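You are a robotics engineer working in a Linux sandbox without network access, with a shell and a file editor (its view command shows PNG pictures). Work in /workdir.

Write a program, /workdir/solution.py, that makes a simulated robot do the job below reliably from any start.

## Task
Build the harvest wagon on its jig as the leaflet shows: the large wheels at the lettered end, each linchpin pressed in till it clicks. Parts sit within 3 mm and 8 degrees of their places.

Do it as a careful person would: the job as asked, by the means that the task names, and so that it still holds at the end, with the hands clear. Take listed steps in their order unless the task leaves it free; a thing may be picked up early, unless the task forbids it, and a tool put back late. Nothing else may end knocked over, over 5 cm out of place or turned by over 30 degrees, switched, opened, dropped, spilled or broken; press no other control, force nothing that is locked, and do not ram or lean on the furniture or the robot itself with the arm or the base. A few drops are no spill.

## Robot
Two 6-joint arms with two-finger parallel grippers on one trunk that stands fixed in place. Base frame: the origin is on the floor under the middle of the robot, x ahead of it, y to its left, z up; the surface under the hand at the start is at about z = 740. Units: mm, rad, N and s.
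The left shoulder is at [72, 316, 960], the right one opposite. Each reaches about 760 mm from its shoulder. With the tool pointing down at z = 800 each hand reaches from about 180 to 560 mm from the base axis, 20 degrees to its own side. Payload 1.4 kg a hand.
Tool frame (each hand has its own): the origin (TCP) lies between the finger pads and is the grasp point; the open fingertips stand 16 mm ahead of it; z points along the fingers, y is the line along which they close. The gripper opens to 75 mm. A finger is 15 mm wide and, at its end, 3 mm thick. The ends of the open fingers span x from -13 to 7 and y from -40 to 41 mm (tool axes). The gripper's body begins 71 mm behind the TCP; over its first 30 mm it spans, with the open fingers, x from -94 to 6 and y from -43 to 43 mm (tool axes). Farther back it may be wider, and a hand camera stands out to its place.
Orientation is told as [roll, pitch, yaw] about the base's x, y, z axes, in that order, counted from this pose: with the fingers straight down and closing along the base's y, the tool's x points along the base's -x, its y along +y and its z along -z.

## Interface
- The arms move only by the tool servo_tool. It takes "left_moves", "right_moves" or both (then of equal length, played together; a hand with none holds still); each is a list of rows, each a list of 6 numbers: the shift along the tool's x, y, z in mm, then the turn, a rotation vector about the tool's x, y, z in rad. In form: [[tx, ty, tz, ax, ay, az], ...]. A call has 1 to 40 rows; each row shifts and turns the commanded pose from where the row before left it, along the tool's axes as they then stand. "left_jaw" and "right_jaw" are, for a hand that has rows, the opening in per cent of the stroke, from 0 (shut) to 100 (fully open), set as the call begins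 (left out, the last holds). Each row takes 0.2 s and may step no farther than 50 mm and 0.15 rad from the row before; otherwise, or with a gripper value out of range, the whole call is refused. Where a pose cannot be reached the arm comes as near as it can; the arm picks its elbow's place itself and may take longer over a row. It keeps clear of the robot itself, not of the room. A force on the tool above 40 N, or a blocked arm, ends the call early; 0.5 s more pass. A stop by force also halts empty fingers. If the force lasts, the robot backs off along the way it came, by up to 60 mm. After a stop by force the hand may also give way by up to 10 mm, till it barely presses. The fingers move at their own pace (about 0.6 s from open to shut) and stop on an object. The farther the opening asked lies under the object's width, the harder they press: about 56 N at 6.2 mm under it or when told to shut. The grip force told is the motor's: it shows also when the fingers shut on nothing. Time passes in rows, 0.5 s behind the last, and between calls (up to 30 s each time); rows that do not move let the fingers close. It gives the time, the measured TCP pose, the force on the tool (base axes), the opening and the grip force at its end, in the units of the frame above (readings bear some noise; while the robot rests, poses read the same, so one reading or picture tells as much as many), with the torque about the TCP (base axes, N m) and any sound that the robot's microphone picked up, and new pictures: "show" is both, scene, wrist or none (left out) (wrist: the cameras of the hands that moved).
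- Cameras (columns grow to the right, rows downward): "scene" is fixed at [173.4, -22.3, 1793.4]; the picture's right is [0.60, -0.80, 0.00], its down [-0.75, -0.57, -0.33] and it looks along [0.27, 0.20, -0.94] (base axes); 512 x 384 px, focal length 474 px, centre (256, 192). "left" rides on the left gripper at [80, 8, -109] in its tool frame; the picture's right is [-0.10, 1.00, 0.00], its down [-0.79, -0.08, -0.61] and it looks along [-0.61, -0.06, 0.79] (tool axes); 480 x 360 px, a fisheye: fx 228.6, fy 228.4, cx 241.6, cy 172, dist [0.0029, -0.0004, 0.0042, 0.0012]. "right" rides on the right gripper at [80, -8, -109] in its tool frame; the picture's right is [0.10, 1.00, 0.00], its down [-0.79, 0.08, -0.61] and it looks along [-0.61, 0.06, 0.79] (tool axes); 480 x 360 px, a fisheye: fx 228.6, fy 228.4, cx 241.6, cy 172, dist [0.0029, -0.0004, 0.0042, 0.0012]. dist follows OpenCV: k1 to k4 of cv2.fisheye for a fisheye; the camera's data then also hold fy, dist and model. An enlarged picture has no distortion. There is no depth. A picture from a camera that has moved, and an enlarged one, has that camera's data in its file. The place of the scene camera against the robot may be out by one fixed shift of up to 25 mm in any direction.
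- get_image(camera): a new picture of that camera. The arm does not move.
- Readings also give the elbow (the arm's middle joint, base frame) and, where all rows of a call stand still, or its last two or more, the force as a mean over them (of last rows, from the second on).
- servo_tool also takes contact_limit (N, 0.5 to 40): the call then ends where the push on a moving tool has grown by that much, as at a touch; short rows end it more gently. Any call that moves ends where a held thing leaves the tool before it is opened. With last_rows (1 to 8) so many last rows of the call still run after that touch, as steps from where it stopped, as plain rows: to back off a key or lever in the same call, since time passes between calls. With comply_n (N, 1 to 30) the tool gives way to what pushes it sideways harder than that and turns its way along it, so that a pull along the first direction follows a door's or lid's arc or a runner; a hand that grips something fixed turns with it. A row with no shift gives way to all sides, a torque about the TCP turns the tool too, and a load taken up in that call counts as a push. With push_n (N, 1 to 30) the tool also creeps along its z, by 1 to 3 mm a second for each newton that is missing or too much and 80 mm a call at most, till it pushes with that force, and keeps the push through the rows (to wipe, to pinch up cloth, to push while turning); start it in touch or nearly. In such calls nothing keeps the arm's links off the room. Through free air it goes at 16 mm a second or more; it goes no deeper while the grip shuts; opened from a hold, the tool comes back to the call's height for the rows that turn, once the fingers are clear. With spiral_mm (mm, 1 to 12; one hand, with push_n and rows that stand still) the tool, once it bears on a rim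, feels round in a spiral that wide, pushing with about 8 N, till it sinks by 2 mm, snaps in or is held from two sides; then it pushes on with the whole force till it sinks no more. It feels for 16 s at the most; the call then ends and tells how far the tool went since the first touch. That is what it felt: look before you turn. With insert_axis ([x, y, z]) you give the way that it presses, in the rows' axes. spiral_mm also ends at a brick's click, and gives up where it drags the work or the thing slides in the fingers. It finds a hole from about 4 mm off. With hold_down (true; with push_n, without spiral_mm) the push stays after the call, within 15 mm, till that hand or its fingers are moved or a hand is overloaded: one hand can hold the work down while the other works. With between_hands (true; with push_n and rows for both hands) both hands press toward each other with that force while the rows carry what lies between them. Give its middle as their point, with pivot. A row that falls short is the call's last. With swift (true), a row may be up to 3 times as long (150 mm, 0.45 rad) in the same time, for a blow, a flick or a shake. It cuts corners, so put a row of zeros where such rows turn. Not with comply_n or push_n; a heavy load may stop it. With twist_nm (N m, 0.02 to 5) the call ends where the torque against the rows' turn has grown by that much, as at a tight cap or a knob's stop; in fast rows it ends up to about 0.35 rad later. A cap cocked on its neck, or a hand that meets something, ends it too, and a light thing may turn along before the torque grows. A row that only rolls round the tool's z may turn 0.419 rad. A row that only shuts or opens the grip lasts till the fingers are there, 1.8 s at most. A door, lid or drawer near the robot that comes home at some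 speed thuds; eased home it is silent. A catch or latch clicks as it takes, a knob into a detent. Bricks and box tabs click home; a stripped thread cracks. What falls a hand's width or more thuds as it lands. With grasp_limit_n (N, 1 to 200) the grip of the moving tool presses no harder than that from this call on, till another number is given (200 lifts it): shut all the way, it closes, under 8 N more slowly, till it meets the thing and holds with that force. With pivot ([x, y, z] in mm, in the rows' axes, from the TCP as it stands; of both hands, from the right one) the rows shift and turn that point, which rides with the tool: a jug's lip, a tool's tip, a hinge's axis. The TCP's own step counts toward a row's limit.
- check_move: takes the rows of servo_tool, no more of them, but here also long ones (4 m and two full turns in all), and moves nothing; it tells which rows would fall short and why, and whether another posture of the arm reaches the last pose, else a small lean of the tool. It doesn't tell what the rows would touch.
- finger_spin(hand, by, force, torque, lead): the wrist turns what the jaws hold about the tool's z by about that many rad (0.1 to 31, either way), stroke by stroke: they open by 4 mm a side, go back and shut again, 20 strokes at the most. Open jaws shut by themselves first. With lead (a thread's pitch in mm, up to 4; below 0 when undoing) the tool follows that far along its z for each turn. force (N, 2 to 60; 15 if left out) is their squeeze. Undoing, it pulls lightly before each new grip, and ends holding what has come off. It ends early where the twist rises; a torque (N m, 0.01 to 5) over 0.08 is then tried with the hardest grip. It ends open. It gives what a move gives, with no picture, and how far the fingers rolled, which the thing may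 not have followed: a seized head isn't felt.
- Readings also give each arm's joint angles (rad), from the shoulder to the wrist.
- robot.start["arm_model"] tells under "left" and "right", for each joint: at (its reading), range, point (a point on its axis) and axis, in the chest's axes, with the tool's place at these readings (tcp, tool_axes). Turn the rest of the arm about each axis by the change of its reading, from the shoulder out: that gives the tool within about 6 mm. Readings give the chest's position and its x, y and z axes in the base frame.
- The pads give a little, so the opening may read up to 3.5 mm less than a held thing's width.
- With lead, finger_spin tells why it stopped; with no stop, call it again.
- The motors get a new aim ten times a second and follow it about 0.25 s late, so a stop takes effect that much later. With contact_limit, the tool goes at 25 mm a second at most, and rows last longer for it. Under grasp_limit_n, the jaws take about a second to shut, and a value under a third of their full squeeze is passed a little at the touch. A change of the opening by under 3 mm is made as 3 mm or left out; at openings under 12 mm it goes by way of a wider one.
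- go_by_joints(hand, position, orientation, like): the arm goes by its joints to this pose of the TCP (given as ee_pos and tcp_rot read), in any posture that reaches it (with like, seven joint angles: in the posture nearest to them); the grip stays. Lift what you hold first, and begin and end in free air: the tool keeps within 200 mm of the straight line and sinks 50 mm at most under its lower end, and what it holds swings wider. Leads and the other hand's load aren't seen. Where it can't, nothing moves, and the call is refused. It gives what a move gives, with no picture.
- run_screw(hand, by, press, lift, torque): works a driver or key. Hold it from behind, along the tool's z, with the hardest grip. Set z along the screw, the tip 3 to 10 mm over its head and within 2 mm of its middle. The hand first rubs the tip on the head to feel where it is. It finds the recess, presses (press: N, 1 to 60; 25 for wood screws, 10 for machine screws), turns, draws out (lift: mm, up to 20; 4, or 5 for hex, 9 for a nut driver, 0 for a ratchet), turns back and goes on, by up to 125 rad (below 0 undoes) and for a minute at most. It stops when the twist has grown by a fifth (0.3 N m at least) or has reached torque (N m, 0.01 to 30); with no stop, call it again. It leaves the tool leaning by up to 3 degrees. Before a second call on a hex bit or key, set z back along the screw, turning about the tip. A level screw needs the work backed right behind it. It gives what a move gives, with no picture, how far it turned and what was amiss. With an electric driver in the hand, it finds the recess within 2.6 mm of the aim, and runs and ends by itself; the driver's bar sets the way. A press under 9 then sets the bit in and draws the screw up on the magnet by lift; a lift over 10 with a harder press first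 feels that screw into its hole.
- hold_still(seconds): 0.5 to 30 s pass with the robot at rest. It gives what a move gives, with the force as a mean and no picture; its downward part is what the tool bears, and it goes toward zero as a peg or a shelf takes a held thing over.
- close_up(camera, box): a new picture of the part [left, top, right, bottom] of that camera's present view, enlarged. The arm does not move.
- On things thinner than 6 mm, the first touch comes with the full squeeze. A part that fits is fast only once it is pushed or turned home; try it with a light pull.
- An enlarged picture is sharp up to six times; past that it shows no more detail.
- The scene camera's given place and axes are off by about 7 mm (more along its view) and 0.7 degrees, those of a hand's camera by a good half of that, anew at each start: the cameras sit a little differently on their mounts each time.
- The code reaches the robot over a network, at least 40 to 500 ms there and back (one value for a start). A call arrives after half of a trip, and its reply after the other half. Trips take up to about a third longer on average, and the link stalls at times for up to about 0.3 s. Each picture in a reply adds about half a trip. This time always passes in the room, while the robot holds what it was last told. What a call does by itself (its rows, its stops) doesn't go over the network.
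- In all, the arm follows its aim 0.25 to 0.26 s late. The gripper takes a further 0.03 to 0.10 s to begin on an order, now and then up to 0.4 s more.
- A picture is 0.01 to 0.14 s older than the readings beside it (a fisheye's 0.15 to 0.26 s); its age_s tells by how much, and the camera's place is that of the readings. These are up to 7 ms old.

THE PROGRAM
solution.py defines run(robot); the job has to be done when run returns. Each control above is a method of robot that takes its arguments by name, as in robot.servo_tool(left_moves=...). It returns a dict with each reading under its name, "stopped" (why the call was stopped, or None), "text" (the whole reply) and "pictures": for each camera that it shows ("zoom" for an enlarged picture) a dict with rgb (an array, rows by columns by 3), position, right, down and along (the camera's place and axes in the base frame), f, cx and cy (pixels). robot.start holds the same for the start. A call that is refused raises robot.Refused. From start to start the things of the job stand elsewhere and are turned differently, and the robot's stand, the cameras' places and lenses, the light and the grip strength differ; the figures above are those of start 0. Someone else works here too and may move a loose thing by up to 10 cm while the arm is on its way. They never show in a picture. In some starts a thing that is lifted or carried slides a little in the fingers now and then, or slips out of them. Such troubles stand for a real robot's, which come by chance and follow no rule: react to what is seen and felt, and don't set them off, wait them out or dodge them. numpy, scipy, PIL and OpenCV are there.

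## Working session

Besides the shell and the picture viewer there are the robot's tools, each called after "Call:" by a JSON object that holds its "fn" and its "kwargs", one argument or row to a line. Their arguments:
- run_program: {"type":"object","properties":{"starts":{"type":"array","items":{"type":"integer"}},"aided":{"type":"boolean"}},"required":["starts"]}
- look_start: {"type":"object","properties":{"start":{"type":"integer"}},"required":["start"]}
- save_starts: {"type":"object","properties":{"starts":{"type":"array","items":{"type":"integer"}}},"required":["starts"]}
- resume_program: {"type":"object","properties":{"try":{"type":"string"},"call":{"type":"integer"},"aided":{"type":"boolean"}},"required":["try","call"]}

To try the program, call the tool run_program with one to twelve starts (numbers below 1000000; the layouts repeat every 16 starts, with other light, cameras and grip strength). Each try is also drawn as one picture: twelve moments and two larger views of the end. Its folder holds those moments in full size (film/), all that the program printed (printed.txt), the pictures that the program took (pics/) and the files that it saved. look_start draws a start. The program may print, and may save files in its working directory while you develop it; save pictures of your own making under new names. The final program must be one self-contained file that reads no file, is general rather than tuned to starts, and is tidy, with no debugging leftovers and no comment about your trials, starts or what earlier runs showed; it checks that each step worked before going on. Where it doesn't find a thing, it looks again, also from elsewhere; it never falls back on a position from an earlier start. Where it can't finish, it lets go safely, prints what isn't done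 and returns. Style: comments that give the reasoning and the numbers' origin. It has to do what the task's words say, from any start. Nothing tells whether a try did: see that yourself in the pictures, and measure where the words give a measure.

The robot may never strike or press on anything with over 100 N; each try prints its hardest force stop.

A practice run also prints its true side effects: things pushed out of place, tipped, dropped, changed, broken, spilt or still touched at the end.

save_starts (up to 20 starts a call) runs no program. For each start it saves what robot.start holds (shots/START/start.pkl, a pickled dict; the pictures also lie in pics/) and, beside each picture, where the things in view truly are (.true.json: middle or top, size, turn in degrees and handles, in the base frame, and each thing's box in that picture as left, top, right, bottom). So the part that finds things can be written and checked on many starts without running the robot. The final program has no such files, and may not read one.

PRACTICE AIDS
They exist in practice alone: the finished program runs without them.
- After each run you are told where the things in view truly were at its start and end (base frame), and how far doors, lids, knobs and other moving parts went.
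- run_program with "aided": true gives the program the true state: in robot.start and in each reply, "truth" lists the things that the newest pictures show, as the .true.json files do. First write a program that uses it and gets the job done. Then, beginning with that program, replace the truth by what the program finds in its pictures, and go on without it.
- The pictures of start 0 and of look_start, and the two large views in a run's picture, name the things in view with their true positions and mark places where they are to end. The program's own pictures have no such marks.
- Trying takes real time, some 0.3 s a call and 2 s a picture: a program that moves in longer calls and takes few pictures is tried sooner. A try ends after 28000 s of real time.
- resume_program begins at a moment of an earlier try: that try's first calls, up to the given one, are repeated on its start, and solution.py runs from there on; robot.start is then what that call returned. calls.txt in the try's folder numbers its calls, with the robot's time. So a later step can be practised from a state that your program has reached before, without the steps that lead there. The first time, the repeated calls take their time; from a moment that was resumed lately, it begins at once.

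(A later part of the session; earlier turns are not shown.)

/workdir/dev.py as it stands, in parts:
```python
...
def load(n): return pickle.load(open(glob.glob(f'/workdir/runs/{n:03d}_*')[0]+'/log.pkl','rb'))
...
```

```bash
cd /workdir && cat src/kin.py && cat src/vis.py
```

```text
import numpy as np
from scipy.spatial.transform import Rotation

X, Y, Z = np.eye(3)
DOWN = np.diag([-1.0, 1.0, -1.0])

def unit(v):
    v = np.asarray(v, float)
    return v / np.linalg.norm(v)

def rot(v):
    v = np.asarray(v, float)
    a = np.sqrt(v @ v)
    K = np.array([[0, -v[2], v[1]], [v[2], 0, -v[0]], [-v[1], v[0], 0]])
    if a < 1e-9:
        return np.eye(3) + K
    return np.eye(3) + np.sin(a) / a * K + (1 - np.cos(a)) / a ** 2 * K @ K

def rotvec(R):
    return Rotation.from_matrix(R).as_rotvec()

def pose(R=None, p=(0, 0, 0)):
    T = np.eye(4)
    if R is not None: T[:3, :3] = R
    T[:3, 3] = p
    return T

def inv(T):
    return pose(T[:3, :3].T, -T[:3, :3].T @ T[:3, 3])

def apply(T, P):
    return np.asarray(P, float) @ T[:3, :3].T + T[:3, 3]

BASE = {'left': np.array([60.0, 300.0, 960.0]), 'right': np.array([60.0, -300.0, 960.0])}
SIGN = {'left': np.array([-1, 1, 1, 1, -1, -1.0]), 'right': np.ones(6)}
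LO = np.array([-2.583, -1.536, 0.035, -1.536, 0.035, -2.059])
HI = np.array([3.019, 2.059, 3.054, 1.536, 3.107, 2.059])
H = np.pi / 2

def chain(side, q):
    """frames of the six joints (point, axis) and tool"""
    s = SIGN[side]
    R = rot(Z * q[0] * s[0]); p = BASE[side].copy()
    pts, axes = [p], [Z * s[0]]
    p = p + R @ (20, 0, 0); pts.append(p); axes.append(R[:, 1]); R = R @ rot(Y * q[1])
    p = p + R @ (0, 0, 264); pts.append(p); axes.append(R[:, 1]); R = R @ rot(Y * (q[2] - H))
    p = p + R @ (245, 0, 60); pts.append(p); axes.append(R[:, 1]); R = R @ rot(Y * (q[3] - H))
    p = p + R @ (0, 0, -74); pts.append(p); axes.append(-R[:, 0] * s[4]); R = R @ rot(-X * s[4] * (q[4] - H))
    pts.append(p); axes.append(-R[:, 2] * s[5]); R = R @ rot(-Z * s[5] * q[5])
    return np.array(pts), np.array(axes), pose(R @ DOWN, p + R @ (-44, 0, -166.3))

def fk(side, q):
    return chain(side, q)[2]

def ik(side, T):
    """joint angles (elbow up) or None; limits are not checked"""
    s = SIGN[side]
    w = T[:3, 3] - 44 * T[:3, 0] - 166.3 * T[:3, 2] - BASE[side]
    a = np.arctan2(w[1], w[0])
    M = rot(-Z * a) @ T[:3, :3] @ DOWN
    pitch = np.arctan2(M[0, 2], M[2, 2])
    roll = -np.arcsin(np.clip(M[1, 2], -1, 1))
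    spin = np.arctan2(M[1, 0], M[1, 1])
    r = np.hypot(w[0], w[1]) - 20 + 74 * np.sin(pitch)
    h = w[2] + 74 * np.cos(pitch)
    fore = np.hypot(245, 60)
    c = (r * r + h * h - 264 ** 2 - fore ** 2) / (2 * 264 * fore)
    if abs(c) >= 1:
        return None
    bend = np.arccos(c)
    q1 = np.arctan2(r, h) - np.arctan2(fore * np.sin(bend), 264 + fore * c)
    q2 = bend + np.arctan2(60, 245)
    q3 = (pitch - q1 - q2 + 2 * H + np.pi) % (2 * np.pi) - np.pi
    return np.array([a * s[0], q1, q2, q3, H - roll * s[4], -spin * s[5]])
import cv2
from scipy.spatial import ConvexHull

# Colours of the materials as a camera shows them from above in white light.
COLOURS = dict(table=(150, 170, 145), red=(195, 62, 58), wood=(232, 195, 142), black=(56, 54, 58),
               white=(232, 226, 210), steel=(205, 203, 200), orange=(235, 125, 30), stem=(105, 70, 50),
               socket=(60, 16, 15), bore=(85, 55, 28), finger=(62, 60, 60), unknown=(150, 170, 145))
MATERIAL = {name: i for i, name in enumerate(COLOURS)}
RGB = np.array(list(COLOURS.values()), np.float32)


def features(rgb):
    """Log brightness and two log colour ratios: exposure and colour cast only shift them."""
    v = np.log(rgb.astype(np.float32) + 14)
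    r, g, b = v[..., 0], v[..., 1], v[..., 2]
    return np.stack([0.17 * (r + g + b), 1.8 * (r - g), 0.9 * (g - b)], -1)


class Solid:
    """A convex lump: its planes serve for hiding, its edges for matching."""

    def __init__(self, points, material, weight=1.0):
        hull = ConvexHull(points)
        self.material, self.weight = MATERIAL[material], weight
        eq = hull.equations
        self.planes = eq[np.unique(np.round(eq, 4), axis=0, return_index=True)[1]]
        self.corners = hull.points[hull.vertices]
        self.centre = self.corners.mean(0)
        self.radius = np.linalg.norm(self.corners - self.centre, axis=1).max()
        face, k = np.nonzero(hull.neighbors > np.arange(len(eq))[:, None])
        n1, n2 = eq[face, :3], eq[hull.neighbors[face, k], :3]
        bend = (n1 * n2).sum(1)
        real = bend < 0.99999
        self.a = hull.points[hull.simplices[face, (k + 1) % 3]][real]
        self.b = hull.points[hull.simplices[face, (k + 2) % 3]][real]
        self.n1, self.n2, self.crease = n1[real], n2[real], bend[real] < 0.8


def box(x, y, z, material, weight=1.0):
    return Solid([(i, j, k) for i in x for j in y for k in z], material, weight)


def lathe(profile, material, at=(0, 0, 0), axis=2, sides=32, weight=1.0):
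    """A turned shape from (height, radius) pairs; the polygon straddles the circle."""
    t = (np.arange(sides) + 0.5) * 2 * np.pi / sides
    grow = 2 / (1 + np.cos(np.pi / sides))
    P = np.vstack([np.c_[grow * r * np.cos(t), grow * r * np.sin(t), np.full(sides, h)] for h, r in profile])
    return Solid(np.roll(P, axis - 2, 1) + at, material, weight)


class Picture:
    """One picture with its lens. Points are given in the camera's axes."""

    def __init__(self, data):
        self.rgb = np.ascontiguousarray(data['rgb'])
        self.h, self.w = self.rgb.shape[:2]
        self.f = np.array([data['f'], data.get('fy', data['f'])])
        self.c = np.array([data['cx'], data['cy']]) - PIXEL_CENTRE
        self.fisheye = data.get('model') == 'fisheye'
        if self.fisheye:
            k = data['dist']
            self.angle = t = np.linspace(0, 2.0, 400)
            self.bent = t * (1 + k[0] * t ** 2 + k[1] * t ** 4 + k[2] * t ** 6 + k[3] * t ** 8)
        R = Rotation.from_matrix(np.array([data['right'], data['down'], data['along']]).T).as_matrix()
        self.told = pose(R, data['position'])
        self.colour = self.rgb.astype(np.float32)

    def project(self, P):
        P = np.atleast_2d(P)
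        if self.fisheye:
            r = np.hypot(P[:, 0], P[:, 1]) + 1e-9
            scale = np.interp(np.arctan2(r, P[:, 2]), self.angle, self.bent) / r
        else:
            scale = 1 / np.maximum(P[:, 2], 1.0)
        return self.c + self.f * P[:, :2] * scale[:, None]

    def rays(self, uv):
        m = (np.atleast_2d(uv) - self.c) / self.f
        r = np.hypot(m[:, 0], m[:, 1]) + 1e-9
        t = np.interp(r, self.bent, self.angle) if self.fisheye else np.arctan(r)
        return np.c_[m * (np.sin(t) / r)[:, None], np.cos(t)]

    def inside(self, uv, margin=3):
        ok = (uv >= margin).all(-1) & (uv[..., 0] < self.w - margin) & (uv[..., 1] < self.h - margin)
        if self.fisheye:  # the lens's circle of light ends at about 240 px
            ok &= np.linalg.norm(uv - self.c, axis=-1) < 228
        return ok

    def sample(self, uv, image=None):
        uv = np.asarray(uv, np.float32)
        return cv2.remap(self.colour if image is None else image, uv[..., 0], uv[..., 1], cv2.INTER_LINEAR,
                         borderMode=cv2.BORDER_REPLICATE)

PIXEL_CENTRE = 0.5


def cast(bodies, camera, rays):
    """Distance, material and upward share of the normal where each ray first meets something."""
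    D = rays @ camera[:3, :3].T
    depth = np.where(D[:, 2] < -1e-3, (TABLE - camera[2, 3]) / np.minimum(D[:, 2], -1e-3), 1e5)
    material, up = np.zeros(len(D), int), np.ones(len(D))
    for solids, T in bodies:
        o, d = apply(inv(T), camera[:3, 3]), D @ T[:3, :3]
        for s in solids:
            v = s.centre - o
            near = np.nonzero(v @ v - np.maximum(d @ v, 0) ** 2 < s.radius ** 2)[0]
            if not len(near):
                continue
            slope = d[near] @ s.planes[:, :3].T
            t = -(s.planes[:, :3] @ o + s.planes[:, 3]) / np.where(np.abs(slope) < 1e-9, 1e-9, slope)
            entry = np.where(slope < 0, t, -1e9)
            first = entry.argmax(1)
            t_in = entry[np.arange(len(near)), first]
            hit = (t_in < np.where(slope < 0, 1e9, t).min(1)) & (t_in > 0) & (t_in < depth[near])
            i = near[hit]
            depth[i], material[i], up[i] = t_in[hit], s.material, s.planes[first[hit], :3] @ T[2, :3]
    return depth, material, up

TABLE = 740.0


class Outline:
    """Points on the visible edges of the moving bodies, each with the colour step to expect there."""

    def __init__(self, picture, camera, moving, others, spacing=4.0):
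        self.picture = picture
        to_camera = inv(camera)
        A, B, W, owner = [], [], [], []
        for n, (solids, T) in enumerate(moving):
            eye = apply(inv(T), camera[:3, 3])
            for k, s in enumerate(solids):
                f1, f2 = ((eye - s.a) * s.n1).sum(1) > 0, ((eye - s.a) * s.n2).sum(1) > 0
                use = ((f1 != f2) | (f1 & s.crease)) & (s.weight > 0)
                A.append(apply(T, s.a[use])); B.append(apply(T, s.b[use]))
                W.append(np.full(use.sum(), s.weight)); owner.append(np.tile((n, k), (use.sum(), 1)))
        A, B, W, owner = np.vstack(A), np.vstack(B), np.concatenate(W), np.vstack(owner)
        a, b = apply(to_camera, A), apply(to_camera, B)
        length = np.minimum(np.linalg.norm(picture.project(a) - picture.project(b), axis=1), 1500)
        length *= (a[:, 2] > 0) | (b[:, 2] > 0)
        ends = np.cumsum(length)
        at = np.arange(spacing / 2, ends[-1], spacing) if len(ends) else np.zeros(0)
        e = np.searchsorted(ends, at)
        P = B[e] + (A[e] - B[e]) * ((ends[e] - at) / length[e])[:, None]
        p = apply(to_camera, P)
        uv = picture.project(p)
        ok = picture.inside(uv) & (p[:, 2] > 10)
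        e, P, p, uv = e[ok], P[ok], p[ok], uv[ok]
        along = (b - a)[e]
        tangent = picture.project(p + 0.05 * along / np.linalg.norm(along, axis=1)[:, None]) - uv
        normal = tangent[:, ::-1] * (1, -1) / (np.linalg.norm(tangent, axis=1)[:, None] + 1e-12)
        offsets = (0, -1.2, 1.2, -3, 3)
        depth, material, up = (v.reshape(5, -1) for v in cast(
            list(moving) + list(others), camera, picture.rays(np.vstack([uv + k * normal for k in offsets]))))
        step = np.diff(features(RGB[material[1:3]] * (0.7 + 0.3 * np.maximum(up[1:3], -0.3))[..., None]), axis=0)[0]
        size = np.linalg.norm(step, axis=1)
        distance = np.linalg.norm(p, axis=1)
        ok = (depth[0] > distance - 0.4) & (size > 0.12) & (material != MATERIAL['unknown']).all(0)
        # An edge right beside a nearer thing's edge can't be told from it.
        ok &= (depth[1:].min(0) > distance - 25) & (material[1] == material[3]) & (material[2] == material[4])
        crease = material[1] == material[2]
        self.P, self.normal, self.step, self.owner = P[ok], normal[ok], step[ok], owner[e][ok]
        self.weight = (W[e] * np.where(crease, 0.3, 1.0) * np.minimum(size / 0.4, 1))[ok]

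    def likeness(self, found, expected):
        """0 to 1: how well a colour step in the picture agrees with the expected one."""
        dot = np.maximum((found * expected).sum(-1), 0)
        size2 = (expected ** 2).sum(-1)
        return np.tanh(2.2 * dot / size2) * dot ** 2 / (size2 * (found ** 2).sum(-1) + 1e-6)

    def best_shift(self, uv, reach):
        """The shift of the whole outline in the picture, within reach px, that agrees best."""
        grain = max(1.0, reach / 12)
        image = features(cv2.GaussianBlur(self.picture.colour, (0, 0), 0.6 * grain))
        k = np.arange(-12, 13) * grain
        k = k[np.abs(k) <= reach]
        shifts = np.stack(np.meshgrid(k, k), -1).reshape(-1, 2)
        i = np.arange(0, len(uv), len(uv) // 250 + 1)
        at, n = uv[i, None] + shifts, self.normal[i, None] * (1 + 0.7 * grain)
        found = self.picture.sample(at + n, image) - self.picture.sample(at - n, image)
        score = self.weight[i] @ (self.likeness(found, self.step[i, None]) * self.picture.inside(at))
        return shifts[np.argmax(score * (1 - 0.1 * (shifts ** 2).sum(1) / reach ** 2))]

    def match(self, uv, reach):
        """For each point the place of its edge along the normal, and how sure that is."""
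        s = np.arange(-reach - 3, reach + 3.1, 0.5)
        line = uv[:, None] + s[:, None] * self.normal[:, None]
        side = self.normal[:, None, ::-1] * (1, -1)
        rgb = sum(self.picture.sample(line + k * side) for k in (-1.2, 0, 1.2)) / 3
        F = features(rgb)
        mid = np.arange(6, len(s) - 6)
        like = self.likeness(F[:, mid + 3] - F[:, mid - 3], self.step[:, None])
        sharp = ((F[:, mid + 1] - F[:, mid - 1]) * self.step[:, None]).sum(-1)
        sharp = np.maximum(sharp, 0) / (sharp.max(1, initial=1e-6)[:, None])
        best = np.argmax(like * (0.6 + 0.4 * sharp) * (1 - 0.35 * (s[mid] / (reach + 0.5)) ** 2), 1)
        rows = np.arange(len(uv))[:, None]
        # Ratios lean toward the darker side, so the edge itself is placed by the plain colours.
        window = rgb[rows, mid[best][:, None] + np.arange(-6, 7)]
        direction = window[:, 10] - window[:, 2]
        slope = np.maximum(((window[:, 2:] - window[:, :-2]) * direction[:, None]).sum(-1), 0)
        slope = np.maximum(slope - 0.4 * slope[:, 2:9].max(1)[:, None], 0) * (np.abs(np.arange(-5, 6)) < 5) + 1e-9
        place = s[mid[best]] + 0.5 * (slope @ np.arange(-5, 6)) / slope.sum(1)
        return uv + place[:, None] * self.normal, like[rows[:, 0], best] * self.picture.inside(uv)


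class Fit:
    """Shifts and turns bodies together, about `centre`, till their edges lie on those in the pictures.

    views: (picture, camera pose) pairs. spread: how far off the first guess may be, three shifts (mm) and three
    turns (rad) along `axes`. `motion` is the result, `agreement` the share of the outline that was found there.
    """

    def __init__(self, views, moving, others, centre, spread, axes=np.eye(3), search=0.0, rounds=(6, 3, 1.5)):
        self.motion, self.centre = np.eye(4), np.asarray(centre, float)
        self.agreement, self.count, self.outlines = 0.0, 0, []
        basis = np.kron(np.eye(2), axes) * spread
        self.covariance = basis @ basis.T
        x = np.zeros(6)
        for n, reach in enumerate(rounds):
            now = [(solids, self.motion @ T) for solids, T in moving]
            found = []
            for picture, camera in views:
                line = Outline(picture, camera, now, others)
                if len(line.P) < 6:
                    continue
                uv = picture.project(apply(inv(camera), line.P))
                if search and n == 0:
                    uv = uv + line.best_shift(uv, search)
                line.found, line.sure = line.match(uv, reach)
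                line.home, line.to_camera = apply(inv(self.motion), line.P), inv(camera)
                found.append(line)
            if not found:
                return
            weight = np.concatenate([line.weight for line in found])
            sure = np.concatenate([line.sure for line in found])
            for soft in (4 * reach, reach, 0.5 * reach, max(0.25 * reach, 0.5)):
                r = self.misses(found, basis @ x)
                J = np.array([self.misses(found, basis @ (x + d)) - r for d in 1e-3 * np.eye(6)]).T * 1e3
                # Neighbouring points err alike, so each counts as if it were good to 1.5 px only.
                w = weight * sure * (sure > 0.15) / (1 + (r / soft) ** 2) ** 2 / 1.5 ** 2
                normal = J.T @ (J * w[:, None]) + np.eye(6)
                x -= np.linalg.solve(normal, J.T @ (w * r) + x)
            self.motion = self.moved(basis @ x)
        r = self.misses(found, basis @ x)
        good = (np.abs(r) < 1.2) & (sure > 0.25)
        self.agreement, self.count = weight @ good / weight.sum(), int(good.sum())
        self.covariance = basis @ np.linalg.inv(normal) @ basis.T
        self.outlines, self.residual, self.good = found, r, good

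    def moved(self, twist):
        R = rot(twist[3:])
        return pose(R, self.centre + twist[:3] - R @ self.centre)

    def misses(self, lines, twist):
        M = self.moved(twist)
        return np.concatenate([((line.picture.project(apply(line.to_camera @ M, line.home)) - line.found)
                                * line.normal).sum(1) for line in lines])
```

```bash
cd /workdir && cat src/parts.py && cat ba.py dev.py exp_head.py lm.py mont.py t7.py
```

```text
D = dict(L=95, W=45, top=68, th=14, hb=108, hbt=8, sx=30, sy=37, sh=4.3, pegr=4, pegh=14.5, xr=-62, xf=62, zr=36, zf=30,
         ar=4.5, tip=85.7, hy=76.5, hr=1.8, by=44.8, bw=7, bd=8, ch=1.0)

def wagon(d=D):
    g = type('D', (), d)
    S = [box((-g.L, g.L), (-g.W, g.W), (g.top - g.th, g.top), 'red'),
         box((g.L - g.hbt, g.L), (-g.W, g.W), (g.top - 1, g.hb), 'red'),
         lathe([(g.top - 1, g.pegr), (g.top + g.pegh - 1.2, g.pegr), (g.top + g.pegh, g.pegr - 1.2)], 'wood', sides=16),
         box((-53, 53), (-22, 22), (0, 40), 'wood', 0), box((-53, 53), (-21, 21), (40, 50), 'unknown', 0),
         box((-12, 12), (-52, 52), (0, 3), 'unknown', 0),
         box((90, 149), (-5, 5), (36, 44), 'unknown', 0), box((141, 149), (-20, 20), (36, 44), 'unknown', 0),
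         box((-g.L - .1, -g.L + 1), (-38, 38), (g.top - g.th + 1.5, g.top - 1.5), 'unknown', 0)]
    t = np.linspace(0, 2 * np.pi, 16, endpoint=False)
    for x, z in ((g.xr, g.zr), (g.xf, g.zf)):
        S.append(box((x - g.bw, x + g.bw), (-g.by, g.by), (z - g.bd, g.top - 5), 'wood', 0.5))
        for s in (1, -1):
            S.append(lathe([(s * 40, g.ar), (s * (g.tip - g.ch), g.ar), (s * g.tip, g.ar - g.ch)], 'wood', (x, 0, z), 1, 24))
            rim = np.c_[g.hr * np.cos(t), s * g.hy + g.hr * np.sin(t), np.sqrt((g.ar + 0.06) ** 2 - (g.hr * np.cos(t)) ** 2)]
            S.append(Solid(np.vstack([rim, rim * (1, 1, 0)]) + (x, 0, z), 'bore', 3))
    for x in (-g.sx, g.sx):
        for y in (-g.sy, g.sy):
            S.append(box((x - g.sh, x + g.sh), (y - g.sh, y + g.sh), (g.top - 1, g.top + 0.02), 'socket'))
    return S

def fingers(opening, grow=1.0):
    S = []
    for s in (1, -1):
        def sec(z, x0, x1, t): return [(x, s * (opening / 2 + y), z) for x in (x0 - grow, x1 + grow) for y in (-grow, t + grow)]
        S.append(Solid(sec(16 + grow, -8, 7, 2) + sec(-8, -14, 7, 7), 'unknown', 0))
        S.append(Solid(sec(-8, -14, 7, 7) + sec(-60, -70, 7, 30) + sec(-71, -94, 7, 30), 'unknown', 0))
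    S.append(box((-94, 8), (-50, 50), (-101, -66), 'unknown', 0))
    return S

DR = dict(R1=27.5, R2=21.5, tw=4.5, rim=2.5, rim2=6, hubr=8, hubl=12, bore=4.8, x1=-58, x2=52, wy=-30, z1=34.5, z2=28.5, sy=30,
          sl=78, st=4.5, r0=16, r1=29, r2=41, r3=53, top=56, kx=30, kw=4, kt=4, rl=100, rw=50, rh=16)
def wheel(R, d=DR):
    g = type('D', (), d)
    return [lathe([(-g.tw, R), (g.tw, R)], 'black', axis=1, sides=48),
            lathe([(-g.tw - .03, R - g.rim), (g.tw + .03, R - g.rim)], 'white', axis=1, sides=48),
            lathe([(-g.tw - .06, R - g.rim2), (g.tw + .06, R - g.rim2)], 'unknown', axis=1, sides=24, weight=0),
            lathe([(-g.hubl, g.hubr), (g.hubl, g.hubr)], 'white', axis=1)]
def side(d=DR):
    g = type('D', (), d)
    return [box((-g.sl, g.sl), (-g.st, g.st), (g.r0, g.r1), 'white'), box((-g.sl, g.sl), (-g.st, g.st), (g.r2, g.r3), 'white')] + [
        box((x - g.kw, x + g.kw), (-g.kt, g.kt), (3, g.top), 'wood') for x in (-g.kx, g.kx)]
def moved(S, T):
    return [Solid(apply(T, s.corners), list(COLOURS)[s.material], s.weight) for s in S]
def rackall(d=DR, s=1):
    g = type('D', (), d)
    return ([box((-g.rl, g.rl), (-g.rw, g.rw), (0, g.rh), 'wood')] + moved(wheel(g.R1, d), pose(None, (g.x1, s * g.wy, g.z1)))
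            + moved(wheel(g.R2, d), pose(None, (g.x2, s * g.wy, g.z2))) + moved(side(d), pose(None, (0, s * g.sy, 0))))
DP = dict(hr=5.5, hl=15, c1=2, c1r=2, c2=2, c2r=2, sr=1.6, sl=13, tl=2, tr=0.6)
def pin(d=DP):
    g = type('D', (), d)
    return [lathe([(0, g.hr - g.c1r), (g.c1, g.hr), (g.hl - g.c2, g.hr), (g.hl, g.hr - g.c2r)], 'black'),
            lathe([(-g.sl, g.tr), (-g.sl + g.tl, g.sr), (0.5, g.sr)], 'steel', sides=16)]
DF = dict(z0=16, a0=-3, b0=6, t0=2, a1=-13, b1=7, t1=4.5, i1=0, a2=-38, b2=7, t2=13, i2=0.5, a3=-60, b3=7, t3=27, i3=2, c=1)
def fing(d, opening):
    g = type('D', (), d); S = []
    for s in (1, -1):
        def sec(z, x0, x1, i, t): return [(x, s * (opening / 2 + y), z) for x in (x0, x1) for y in (i, t)]
        tip = sec(g.z0, g.a0 + g.c, g.b0 - g.c, 0, g.t0 - .3) + sec(g.z0 - g.c, g.a0 - g.c, g.b0, 0, g.t0)
        secs = [tip, sec(4, g.a1, g.b1, g.i1, g.t1), sec(-22, g.a2, g.b2, g.i2, g.t2), sec(-50, g.a3, g.b3, g.i3, g.t3)]
        for k in range(3): S.append(Solid(secs[k][-4:] + secs[k + 1] + (tip if k == 0 else []), 'finger'))
    S.append(box((-94, 9), (-70, 70), (-101, -49), 'unknown', 0))
    return S
DT = dict(px=0, py=0, pz=0, rx=0, ry=0, rz=0, t0=1.5, u0=2.0, t1=3.8, u1=4.2, i1=0, j1=0, a0=-3.6, b0=6.5, i0=0, c=0.8)
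def tips(d, opening):
    g = type('D', (), d); S = []
    M = pose(rot(np.array([g.rx, g.ry, g.rz]) * .01), (g.px, g.py, g.pz))
    for s in (1, -1):
        P = [(g.b0 - g.c, g.i0, 16), (g.b0 - g.c, g.t0 - .3, 16), (g.a0, g.i0, 16), (g.a0, g.u0, 16), (g.b0, 0, 15), (g.b0, g.t0, 15),
             (7, g.i1, 3), (7, g.t1, 3), (-14.8, g.j1, 3), (-14.8, g.u1, 3)]
        S.append(Solid(apply(M, [(x, s * (opening / 2 + y), z) for x, y, z in P]), 'finger'))
        S.append(Solid(apply(M, [(x, s * (opening / 2 + y), z) for x in (-16, 8) for y in (-1, 6) for z in (3.5, -20)]), 'unknown', 0))
    return S
from dev import *
from scipy.spatial import cKDTree
def resid(line, pic, cam, model, T, others):
    l=Outline(pic,cam,[(model,T)],others,2.0)
    if len(l.P)<2: return np.full(len(line.found),np.nan)
    uv=pic.project(apply(inv(cam),l.P))
    def key(uv,n,ow): return np.c_[uv,8*(n[:,0]**2-n[:,1]**2),16*n[:,0]*n[:,1],100*ow[:,1]]
    d,j=cKDTree(key(uv,l.normal,l.owner)).query(key(line.uv,line.normal,line.owner))
    sg=np.sign((l.normal[j]*line.normal).sum(1))
    r=((uv[j]-line.found)*l.normal[j]).sum(1)*sg
    r[d>4]=np.nan
    return r
def bundle(make, d, free, V, iters=((6,3),(4,2),(3,1),(2,.7)), spread=(5,5,5,.05,.05,.05), h=0.08):
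    """V: list of dict(pics,cam,T,others)"""
    d=dict(d)
    for reach,soft in iters:
        cache={}
        N=np.eye(len(free))*0.3; g=np.zeros(len(free)); ag=[]; rs=[]
        for v in V:
            sp=v.get('spread',spread); arg=v.get('arg',())
            if arg not in cache: cache[arg]=(make(d,*arg),[make({**d,k:d[k]+h},*arg) for k in free])
            m,ms=cache[arg]
            f=Fit([(p,v['cam']) for p in v['pics']],[(m,v['T'])],v['others'],v['T'][:3,3],sp,rounds=(reach,reach*.7))
            v['T']=f.motion@v['T']; ag.append(f.agreement)
            Js=[];R=[];Wt=[]
            for p in v['pics']:
                l=Outline(p,v['cam'],[(m,v['T'])],v['others'])
                if len(l.P)<6: continue
                l.uv=p.project(apply(inv(v['cam']),l.P)); l.found,sure=l.match(l.uv,reach)
                r=((l.uv-l.found)*l.normal).sum(1)
                r0=resid(l,p,v['cam'],m,v['T'],v['others'])
                Jp=np.array([(resid(l,p,v['cam'],mm,v['T'],v['others'])-r0)/h for mm in ms]).T
                Jc=[]
                for e in np.diag(sp)*1e-3:
                    M=pose(rot(e[3:]),v['T'][:3,3]+e[:3]-rot(e[3:])@v['T'][:3,3])
                    Jc.append(((p.project(apply(inv(v['cam'])@M,l.P))-l.uv)*l.normal).sum(1)*1e3)
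                J=np.c_[Jp,np.array(Jc).T]; ok=np.isfinite(J).all(1)&(sure>.2)&(np.abs(np.nan_to_num(Jp)).max(1)<40)
                Js.append(J[ok]);R.append(r[ok]);Wt.append((sure/(1+(r/soft)**2)**2)[ok])
            if not Js: continue
            J=np.vstack(Js);r=np.concatenate(R);w=np.concatenate(Wt); n=len(free); rs.append(r)
            A=J.T@(J*w[:,None]); b=J.T@(w*r); Ci=np.linalg.inv(A[n:,n:]+np.eye(6))
            N+=A[:n,:n]-A[:n,n:]@Ci@A[n:,:n]; g+=b[:n]-A[:n,n:]@Ci@b[n:]
        dx=-np.linalg.solve(N,g)
        for k,x in zip(free,dx): d[k]+=x*1.15
        print('agree',np.mean(ag).round(3),'med|r|',np.median(np.abs(np.concatenate(rs))).round(3),{k:round(float(d[k]),2) for k in free},flush=True)
    print('sd',{k:round(float(s),2) for k,s in zip(free,np.sqrt(np.diag(np.linalg.inv(N))))})
    return d
import pickle,glob,sys,time,json
for f in ['kin','vis','parts']: exec(open(f'/workdir/src/{f}.py').read())
from mont import mont
np.set_printoptions(precision=2,suppress=True,linewidth=170)
def load(n): return pickle.load(open(glob.glob(f'/workdir/runs/{n:03d}_*')[0]+'/log.pkl','rb'))
def readT(o, side):
    return pose(Rotation.from_euler('xyz', o[side + '_tcp_rot']).as_matrix() @ DOWN, o[side + '_ee_pos'])
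def draw(pic,cam,moving,others=(),k=1):
    im=cv2.resize(pic.rgb[:,:,::-1],None,fx=k,fy=k,interpolation=cv2.INTER_CUBIC).copy()
    l=Outline(pic,cam,moving,others,3.0/k*1.5)
    if len(l.P):
        uv=pic.project(apply(inv(cam),l.P)); f,s=l.match(uv,2); r=np.abs(((f-uv)*l.normal).sum(1))
        for (u,v),g in zip(uv,(r<1.2)&(s>.25)): cv2.circle(im,(int(((u+.5)*k-.5)*16),int(((v+.5)*k-.5)*16)),12,(255,80,0) if g else (255,0,255),-1,cv2.LINE_AA,4)
    return im

import pickle, time
class Rec:
    def __init__(s, robot):
        s.r = robot; s.log = [('start', {}, robot.start)]; s.start = robot.start; s.Refused = robot.Refused; s.last = robot.start
    def __getattr__(s, n):
        f = getattr(s.r, n)
        def g(**k):
            o = f(**k); s.log.append((n, k, o))
            if 'left_ee_pos' in o: s.last = o
            return o
        return g
    def save(s):
        pickle.dump(s.log, open('log.pkl', 'wb'))
def readT(o, side):
    return pose(Rotation.from_euler('xyz', o[side + '_tcp_rot']).as_matrix() @ DOWN, o[side + '_ee_pos'])
def rows_to(A, B, mm=30, rad=0.1):
    d = B[:3, 3] - A[:3, 3]; w = rotvec(A[:3, :3].T @ B[:3, :3])
    n = int(max(1, np.ceil(np.linalg.norm(d) / mm), np.ceil(np.linalg.norm(w) / rad)))
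    return [[float(v) for v in np.r_[(A[:3, :3] @ rot(w * i / n)).T @ d / n, w / n]] for i in range(n)]
def ori(yaw=0, tilt=0, roll=0):
    return rot(Z * np.radians(yaw)) @ rot(-Y * np.radians(tilt)) @ rot(X * np.radians(roll)) @ DOWN
np.set_printoptions(precision=2, suppress=True, linewidth=150)
def proj(c, P):
    d = np.atleast_2d(P) - c['position']; x = d @ c['right']; y = d @ c['down']; z = d @ c['along']
    if c.get('model') == 'fisheye':
        r = np.hypot(x, y) + 1e-9; t = np.arctan2(r, z); k = c['dist']
        td = t * (1 + k[0] * t**2 + k[1] * t**4 + k[2] * t**6 + k[3] * t**8)
        return np.c_[c['cx'] + c['f'] * td * x / r, c['cy'] + c['fy'] * td * y / r]
    return np.c_[c['cx'] + c['f'] * x / z, c['cy'] + c['f'] * y / z]
def zbox(c, P, w):
    u, v = proj(c, P)[0]; H_, W_ = c['rgb'].shape[:2]; h = w * 0.75 if W_ == 512 else w
    u = np.clip(u, w / 2, W_ - w / 2); v = np.clip(v, h / 2, H_ - h / 2)
    return [int(u - w / 2), int(v - h / 2), int(u + w / 2), int(v + h / 2)]
class Mover:
    def __init__(s, R):
        s.R = R; s.cmd = {k: readT(R.start, k) for k in ('left', 'right')}
    def go(s, side, T, mm=30, rad=0.1, quiet=False, hold=0, **k):
        o = s.R.servo_tool(**{side + '_moves': rows_to(s.cmd[side], T, mm, rad) + [[0.0] * 6] * hold}, **k); s.cmd[side] = T
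        M = readT(o, side)
        if not quiet: print(len(s.R.log) - 1, side, T[:3, 3], 'err', M[:3, 3] - T[:3, 3], np.degrees(rotvec(M[:3, :3] @ T[:3, :3].T)), o['stopped'], o['clock'], o[side + '_ft_force'], o[side + '_opening'])
        return o
    def goj(s, side, T, **k):
        a = ik(side, s.cmd[side]); b = ik(side, T)
        n = int(np.ceil(max(np.abs(b - a).max() / 0.08, np.linalg.norm(T[:3, 3] - s.cmd[side][:3, 3]) / 30, 1)))
        rows = []; A = s.cmd[side]
        for i in range(1, n + 1):
            B = fk(side, a + (b - a) * i / n); rows += rows_to(A, B, 49, 0.149); A = B
        while rows:
            o = s.R.servo_tool(**{side + '_moves': rows[:40]}); rows = rows[40:]
            if o['stopped'] or 'out of reach' in o['text']: raise RuntimeError(o['text'])
        s.cmd[side] = T
        return o
import sys,pickle,cv2,glob
from mont import mont
run=glob.glob(f'runs/{int(sys.argv[1]):03d}_*')[0]
L=pickle.load(open(run+'/log.pkl','rb'))
ims=[]
for a in sys.argv[5:]:
    r=range(int(a.split('-')[0]),int(a.split('-')[-1])+1)
    for i in r:
        if i<len(L):
          for k,p in L[i][2].get('pictures',{}).items():
            im=p['rgb'][:,:,::-1].copy(); cv2.putText(im,f'{i} {k}',(3,14),0,0.5,(255,0,255),1); ims.append(im)
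mont(ims,sys.argv[2],int(sys.argv[3]),float(sys.argv[4]))
import sys, cv2, numpy as np
def mont(files, out, cols=2, scale=1.0, label=True):
    ims=[cv2.imread(f) if isinstance(f,str) else f for f in files]
    ims=[cv2.resize(i,None,fx=scale,fy=scale,interpolation=cv2.INTER_CUBIC if scale>1 else cv2.INTER_AREA) if scale!=1 else i.copy() for i in ims]
    h=max(i.shape[0] for i in ims); w=max(i.shape[1] for i in ims)
    rows=(len(ims)+cols-1)//cols
    M=np.zeros((rows*h,cols*w,3),np.uint8)
    for k,i in enumerate(ims):
        if label and isinstance(files[k],str):
            cv2.putText(i,'/'.join(files[k].split('/')[-3:]).replace('/pics','').replace('.png',''),(3,12),0,0.4,(0,255,255),1)
        M[(k//cols)*h:(k//cols)*h+i.shape[0],(k%cols)*w:(k%cols)*w+i.shape[1]]=i
    cv2.imwrite(out,M)
if __name__=='__main__':
    mont(sys.argv[4:],sys.argv[1],int(sys.argv[2]),float(sys.argv[3]))
from ba import *
L=load(6); V=[]; L3=load(3)
tl=readT(L[4][2],'left'); M=inv(tl)@Picture(L[5][2]['pictures']['zoom']).told; print(M[:3,3])
for i in (4,10,16,22,28):
    o=L[i][2]; op=round(o['left_opening'],1)
    p=Picture(L[i+1][2]['pictures']['zoom'])
    V.append(dict(pics=[p],cam=M,T=pose(),others=[],arg=(op,),spread=[1e-3]*3+[1e-5]*3))
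for i in (62,63,67,69):
    if L3[i][0]=='close_up':
        op=[l[2]['left_opening'] for l in L3[:i] if 'left_opening' in l[2]][-1]; print(i,op)
        V.append(dict(pics=[Picture(L3[i][2]['pictures']['zoom'])],cam=M,T=pose(),others=[],arg=(op,),spread=[1e-3]*3+[1e-5]*3))
import dev; dev.TABLE=-1e4
d=bundle(tips,DT,[k for k in DT if k not in('b0','rx','ry','rz','i1','a0')],V,iters=((12,6),(10,5),(8,4),(6,3),(4,2),(3,1),(3,1),(2,1)),h=.1)
mont([draw(v['pics'][-1],v['cam'],[(tips(d,*v['arg']),v['T'])],v['others'],2)[100:420] for v in (V[0],V[3],V[4],V[-1])],'v/a.png',1,1)
```

View /workdir/start0/pics/000_scene.png

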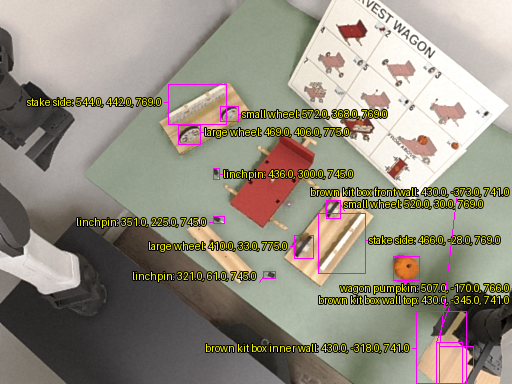

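```bash
cd /workdir && ls runs/* && cat e3.py && python -c "
import pickle,glob
for n in (3,5,6):
    L=pickle.load(open(glob.glob(f'runs/{n:03d}_*')[0]+'/log.pkl','rb'))
    print(n,len(L),[(i,l[0][:5],l[1].get('left_jaw')) for i,l in enumerate(L) if i>len(L)-30])
"
```

```text
runs/002_start0:
calls.txt
film
film.png
pics
printed.txt
solution.py

runs/003_start6:
calls.txt
film
film.png
log.pkl
pics
printed.txt
solution.py

runs/004_start6:
calls.txt
film
film.png
log.pkl
pics
printed.txt
solution.py

runs/005_start6:
calls.txt
film
film.png
log.pkl
pics
printed.txt
solution.py

runs/006_start6:
calls.txt
film
film.png
log.pkl
pics
printed.txt
solution.py
def run(robot):
    R = Rec(robot); M = Mover(R); rng = np.random.default_rng(1)
    try:
        # fingers seen by the other hand
        M.goj('left', pose(ori(0), (330, 40, 900)))
        M.goj('right', pose(ori(80, 45), (350, -90, 900)))
        for jaw, yaw in ((100, 0), (100, 70), (15, 70), (15, 0), (0, 35)):
            M.goj('left', pose(ori(yaw), (330, 40, 900)))
            o = M.go('left', M.cmd['left'], left_jaw=jaw, hold=4, show='wrist')
            R.close_up(camera='left', box=[160, 110, 330, 280])
            c = R.get_image(camera='right')['pictures']['right']
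            R.close_up(camera='right', box=zbox(c, (340, 40, 930), 170))
            R.close_up(camera='right', box=zbox(c, (330, 40, 900), 80))
        M.goj('right', pose(ori(0), (300, -330, 950)))
        M.go('left', M.cmd['left'], left_jaw=40)
        T = pose(ori(-20, 15), (400, 50, 830)); M.goj('left', pose(T[:3, :3], (400, 50, 880)))
        c = M.go('left', T, show='wrist')['pictures']['left']
        bx = zbox(c, (380, 20, 790), 150)
        def look(): R.close_up(camera='left', box=bx)
        look()
        for n in range(24):
            Tn = pose(T[:3, :3], T[:3, 3] + rng.uniform(-4, 4, 3))
            if n < 8: M.go('left', Tn); look(); continue
            M.go('left', Tn)
            if n < 12: print('same jaw'); M.go('left', Tn, left_jaw=40)
            elif n < 16: print('jaw down'); M.go('left', Tn, left_jaw=40 - (n - 11) * 5)
            elif n < 20: print('jaw up'); M.go('left', Tn, left_jaw=20 + (n - 15) * 5)
            else: print('hold'); M.go('left', Tn, hold=8)
            look()
        for n in range(4):
            Tn = pose(T[:3, :3], T[:3, 3] + rng.uniform(-4, 4, 3)); print('slow')
            M.go('left', Tn, mm=0.5); look()
        for n in range(4):
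            Tn = pose(T[:3, :3], T[:3, 3] + rng.uniform(-4, 4, 3)); print('contact')
            M.go('left', Tn, contact_limit=10); look()
    finally:
        R.save()
3 64 [(35, 'servo', None), (36, 'servo', None), (37, 'servo', None), (38, 'servo', None), (39, 'servo', None), (40, 'servo', None), (41, 'servo', None), (42, 'servo', None), (43, 'servo', None), (44, 'servo', None), (45, 'servo', None), (46, 'servo', None), (47, 'servo', None), (48, 'servo', None), (49, 'servo', None), (50, 'servo', None), (51, 'servo', None), (52, 'servo', None), (53, 'servo', None), (54, 'hold_', None), (55, 'close', None), (56, 'close', None), (57, 'close', None), (58, 'close', None), (59, 'close', None), (60, 'servo', 15), (61, 'close', None), (62, 'servo', 0), (63, 'close', None)]
5 126 [(97, 'close', None), (98, 'close', None), (99, 'close', None), (100, 'servo', None), (101, 'servo', None), (102, 'servo', None), (103, 'close', None), (104, 'close', None), (105, 'close', None), (106, 'servo', None), (107, 'servo', None), (108, 'servo', None), (109, 'close', None), (110, 'close', None), (111, 'close', None), (112, 'servo', None), (113, 'servo', None), (114, 'servo', None), (115, 'close', None), (116, 'close', None), (117, 'close', None), (118, 'servo', None), (119, 'servo', None), (120, 'servo', None), (121, 'close', None), (122, 'close', None), (123, 'close', None), (124, 'servo', None), (125, 'servo', None)]
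6 118 [(89, 'close', None), (90, 'servo', None), (91, 'servo', None), (92, 'close', None), (93, 'servo', None), (94, 'servo', None), (95, 'close', None), (96, 'servo', None), (97, 'servo', None), (98, 'close', None), (99, 'servo', None), (100, 'servo', None), (101, 'close', None), (102, 'servo', None), (103, 'close', None), (104, 'servo', None), (105, 'close', None), (106, 'servo', None), (107, 'close', None), (108, 'servo', None), (109, 'close', None), (110, 'servo', None), (111, 'close', None), (112, 'servo', None), (113, 'close', None), (114, 'servo', None), (115, 'close', None), (116, 'servo', None), (117, 'close', None)]
```

```bash
cd /workdir && sed -i 's/for i in (62,63,67,69):/for i in (61,63):/' t7.py && python t7.py && python lm.py 5 v/b.png 3 0.8 82-84
```

```text
[  80.43    8.99 -110.08]
61 11.2
63 0.0
agree 0.059 med|r| 5.702 {'px': -0.84, 'py': 1.06, 'pz': -2.17, 't0': 0.77, 'u0': 2.0, 't1': 4.45, 'u1': 4.2, 'j1': -1.53, 'i0': 0.46, 'c': 0.8}
agree 0.303 med|r| 1.579 {'px': -0.92, 'py': 1.16, 'pz': -3.47, 't0': 1.39, 'u0': 2.0, 't1': 4.98, 'u1': 4.2, 'j1': -0.66, 'i0': -0.51, 'c': 0.8}
agree 0.323 med|r| 1.635 {'px': -1.24, 'py': 1.15, 'pz': -3.25, 't0': 1.75, 'u0': 2.0, 't1': 4.82, 'u1': 4.2, 'j1': -0.84, 'i0': -0.05, 'c': 1.49}
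agree 0.416 med|r| 0.808 {'px': -1.24, 'py': 1.13, 'pz': -3.25, 't0': 1.85, 'u0': 2.0, 't1': 4.78, 'u1': 4.2, 'j1': -0.85, 'i0': -0.11, 'c': 1.65}
agree 0.396 med|r| 0.723 {'px': -1.22, 'py': 1.12, 'pz': -3.27, 't0': 1.94, 'u0': 2.0, 't1': 4.75, 'u1': 4.2, 'j1': -0.82, 'i0': -0.13, 'c': 1.72}
agree 0.404 med|r| 0.652 {'px': -1.24, 'py': 1.12, 'pz': -3.28, 't0': 2.13, 'u0': 2.0, 't1': 4.66, 'u1': 4.2, 'j1': -0.8, 'i0': -0.15, 'c': 1.73}
agree 0.41 med|r| 0.641 {'px': -1.35, 'py': 1.1, 'pz': -3.16, 't0': 2.31, 'u0': 2.0, 't1': 4.58, 'u1': 4.2, 'j1': -0.79, 'i0': -0.11, 'c': 1.62}
agree 0.431 med|r| 0.531 {'px': -1.46, 'py': 1.1, 'pz': -3.0, 't0': 2.46, 'u0': 2.0, 't1': 4.51, 'u1': 4.2, 'j1': -0.73, 'i0': -0.08, 'c': 1.61}
sd {'px': 0.14, 'py': 0.03, 'pz': 0.16, 't0': 0.14, 'u0': 1.83, 't1': 0.2, 'u1': 1.83, 'j1': 0.2, 'i0': 0.07, 'c': 0.29}
```

View /workdir/v/a.png

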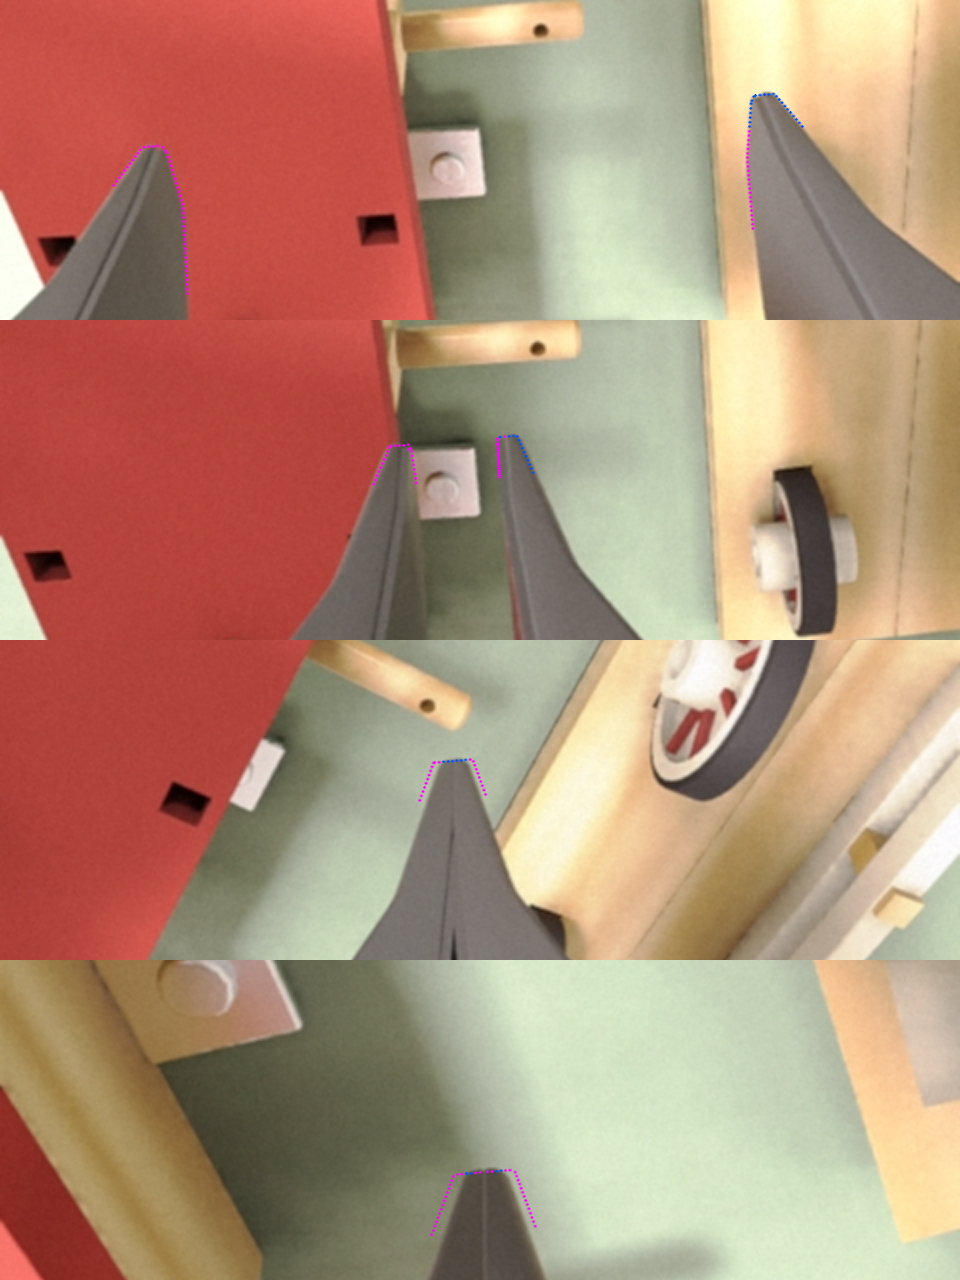

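View /workdir/v/b.png

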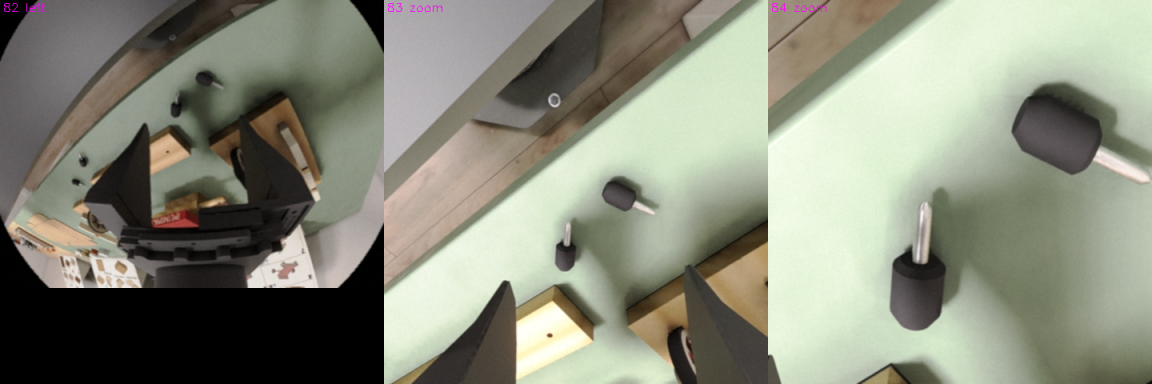

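```bash
cd /workdir && python - <<'E'
import json,glob,numpy as np
f=sorted(glob.glob('shots/0/pics/*scene*.true.json'))[0]
d=json.load(open(f)); print(type(d)); t=d if isinstance(d,list) else d.get('things',d)
for x in t[:4]: print(x)
print([x['name'] for x in t])
E
python lm.py 6 v/a.png 3 0.75 6 7 12 13 18 19
```

```text
<class 'dict'>
{'name': 'large wheel', 'centre': [469.0, 406.0, 775.0], 'size': [55.0, 55.0, 24.0], 'yaw': 160.0, 'tilt': 90, 'foot_top_z': [747.0, 802.0], 'box': [178, 125, 200, 144]}
{'name': 'small wheel', 'centre': [572.0, 368.0, 769.0], 'size': [43.0, 43.0, 24.0], 'yaw': -20.0, 'tilt': 90, 'foot_top_z': [747.0, 790.0], 'box': [220, 106, 238, 121]}
{'name': 'stake side', 'centre': [544.0, 442.0, 769.0], 'size': [9.0, 156.0, 53.0], 'yaw': -110.0, 'tilt': 0, 'foot_top_z': [743.0, 796.0], 'box': [168, 84, 226, 124]}
{'name': 'large wheel', 'centre': [410.0, 33.0, 775.0], 'size': [55.0, 55.0, 24.0], 'yaw': 178.0, 'tilt': 90, 'foot_top_z': [747.0, 802.0], 'box': [294, 235, 313, 258]}
['large wheel', 'small wheel', 'stake side', 'large wheel', 'small wheel', 'stake side', 'wagon pumpkin', 'linchpin', 'linchpin', 'linchpin', 'linchpin', 'brown kit box inner wall', 'brown kit box wall top', 'brown kit box front wall', 'brown kit box right front ear', 'brown kit box left front ear']
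```

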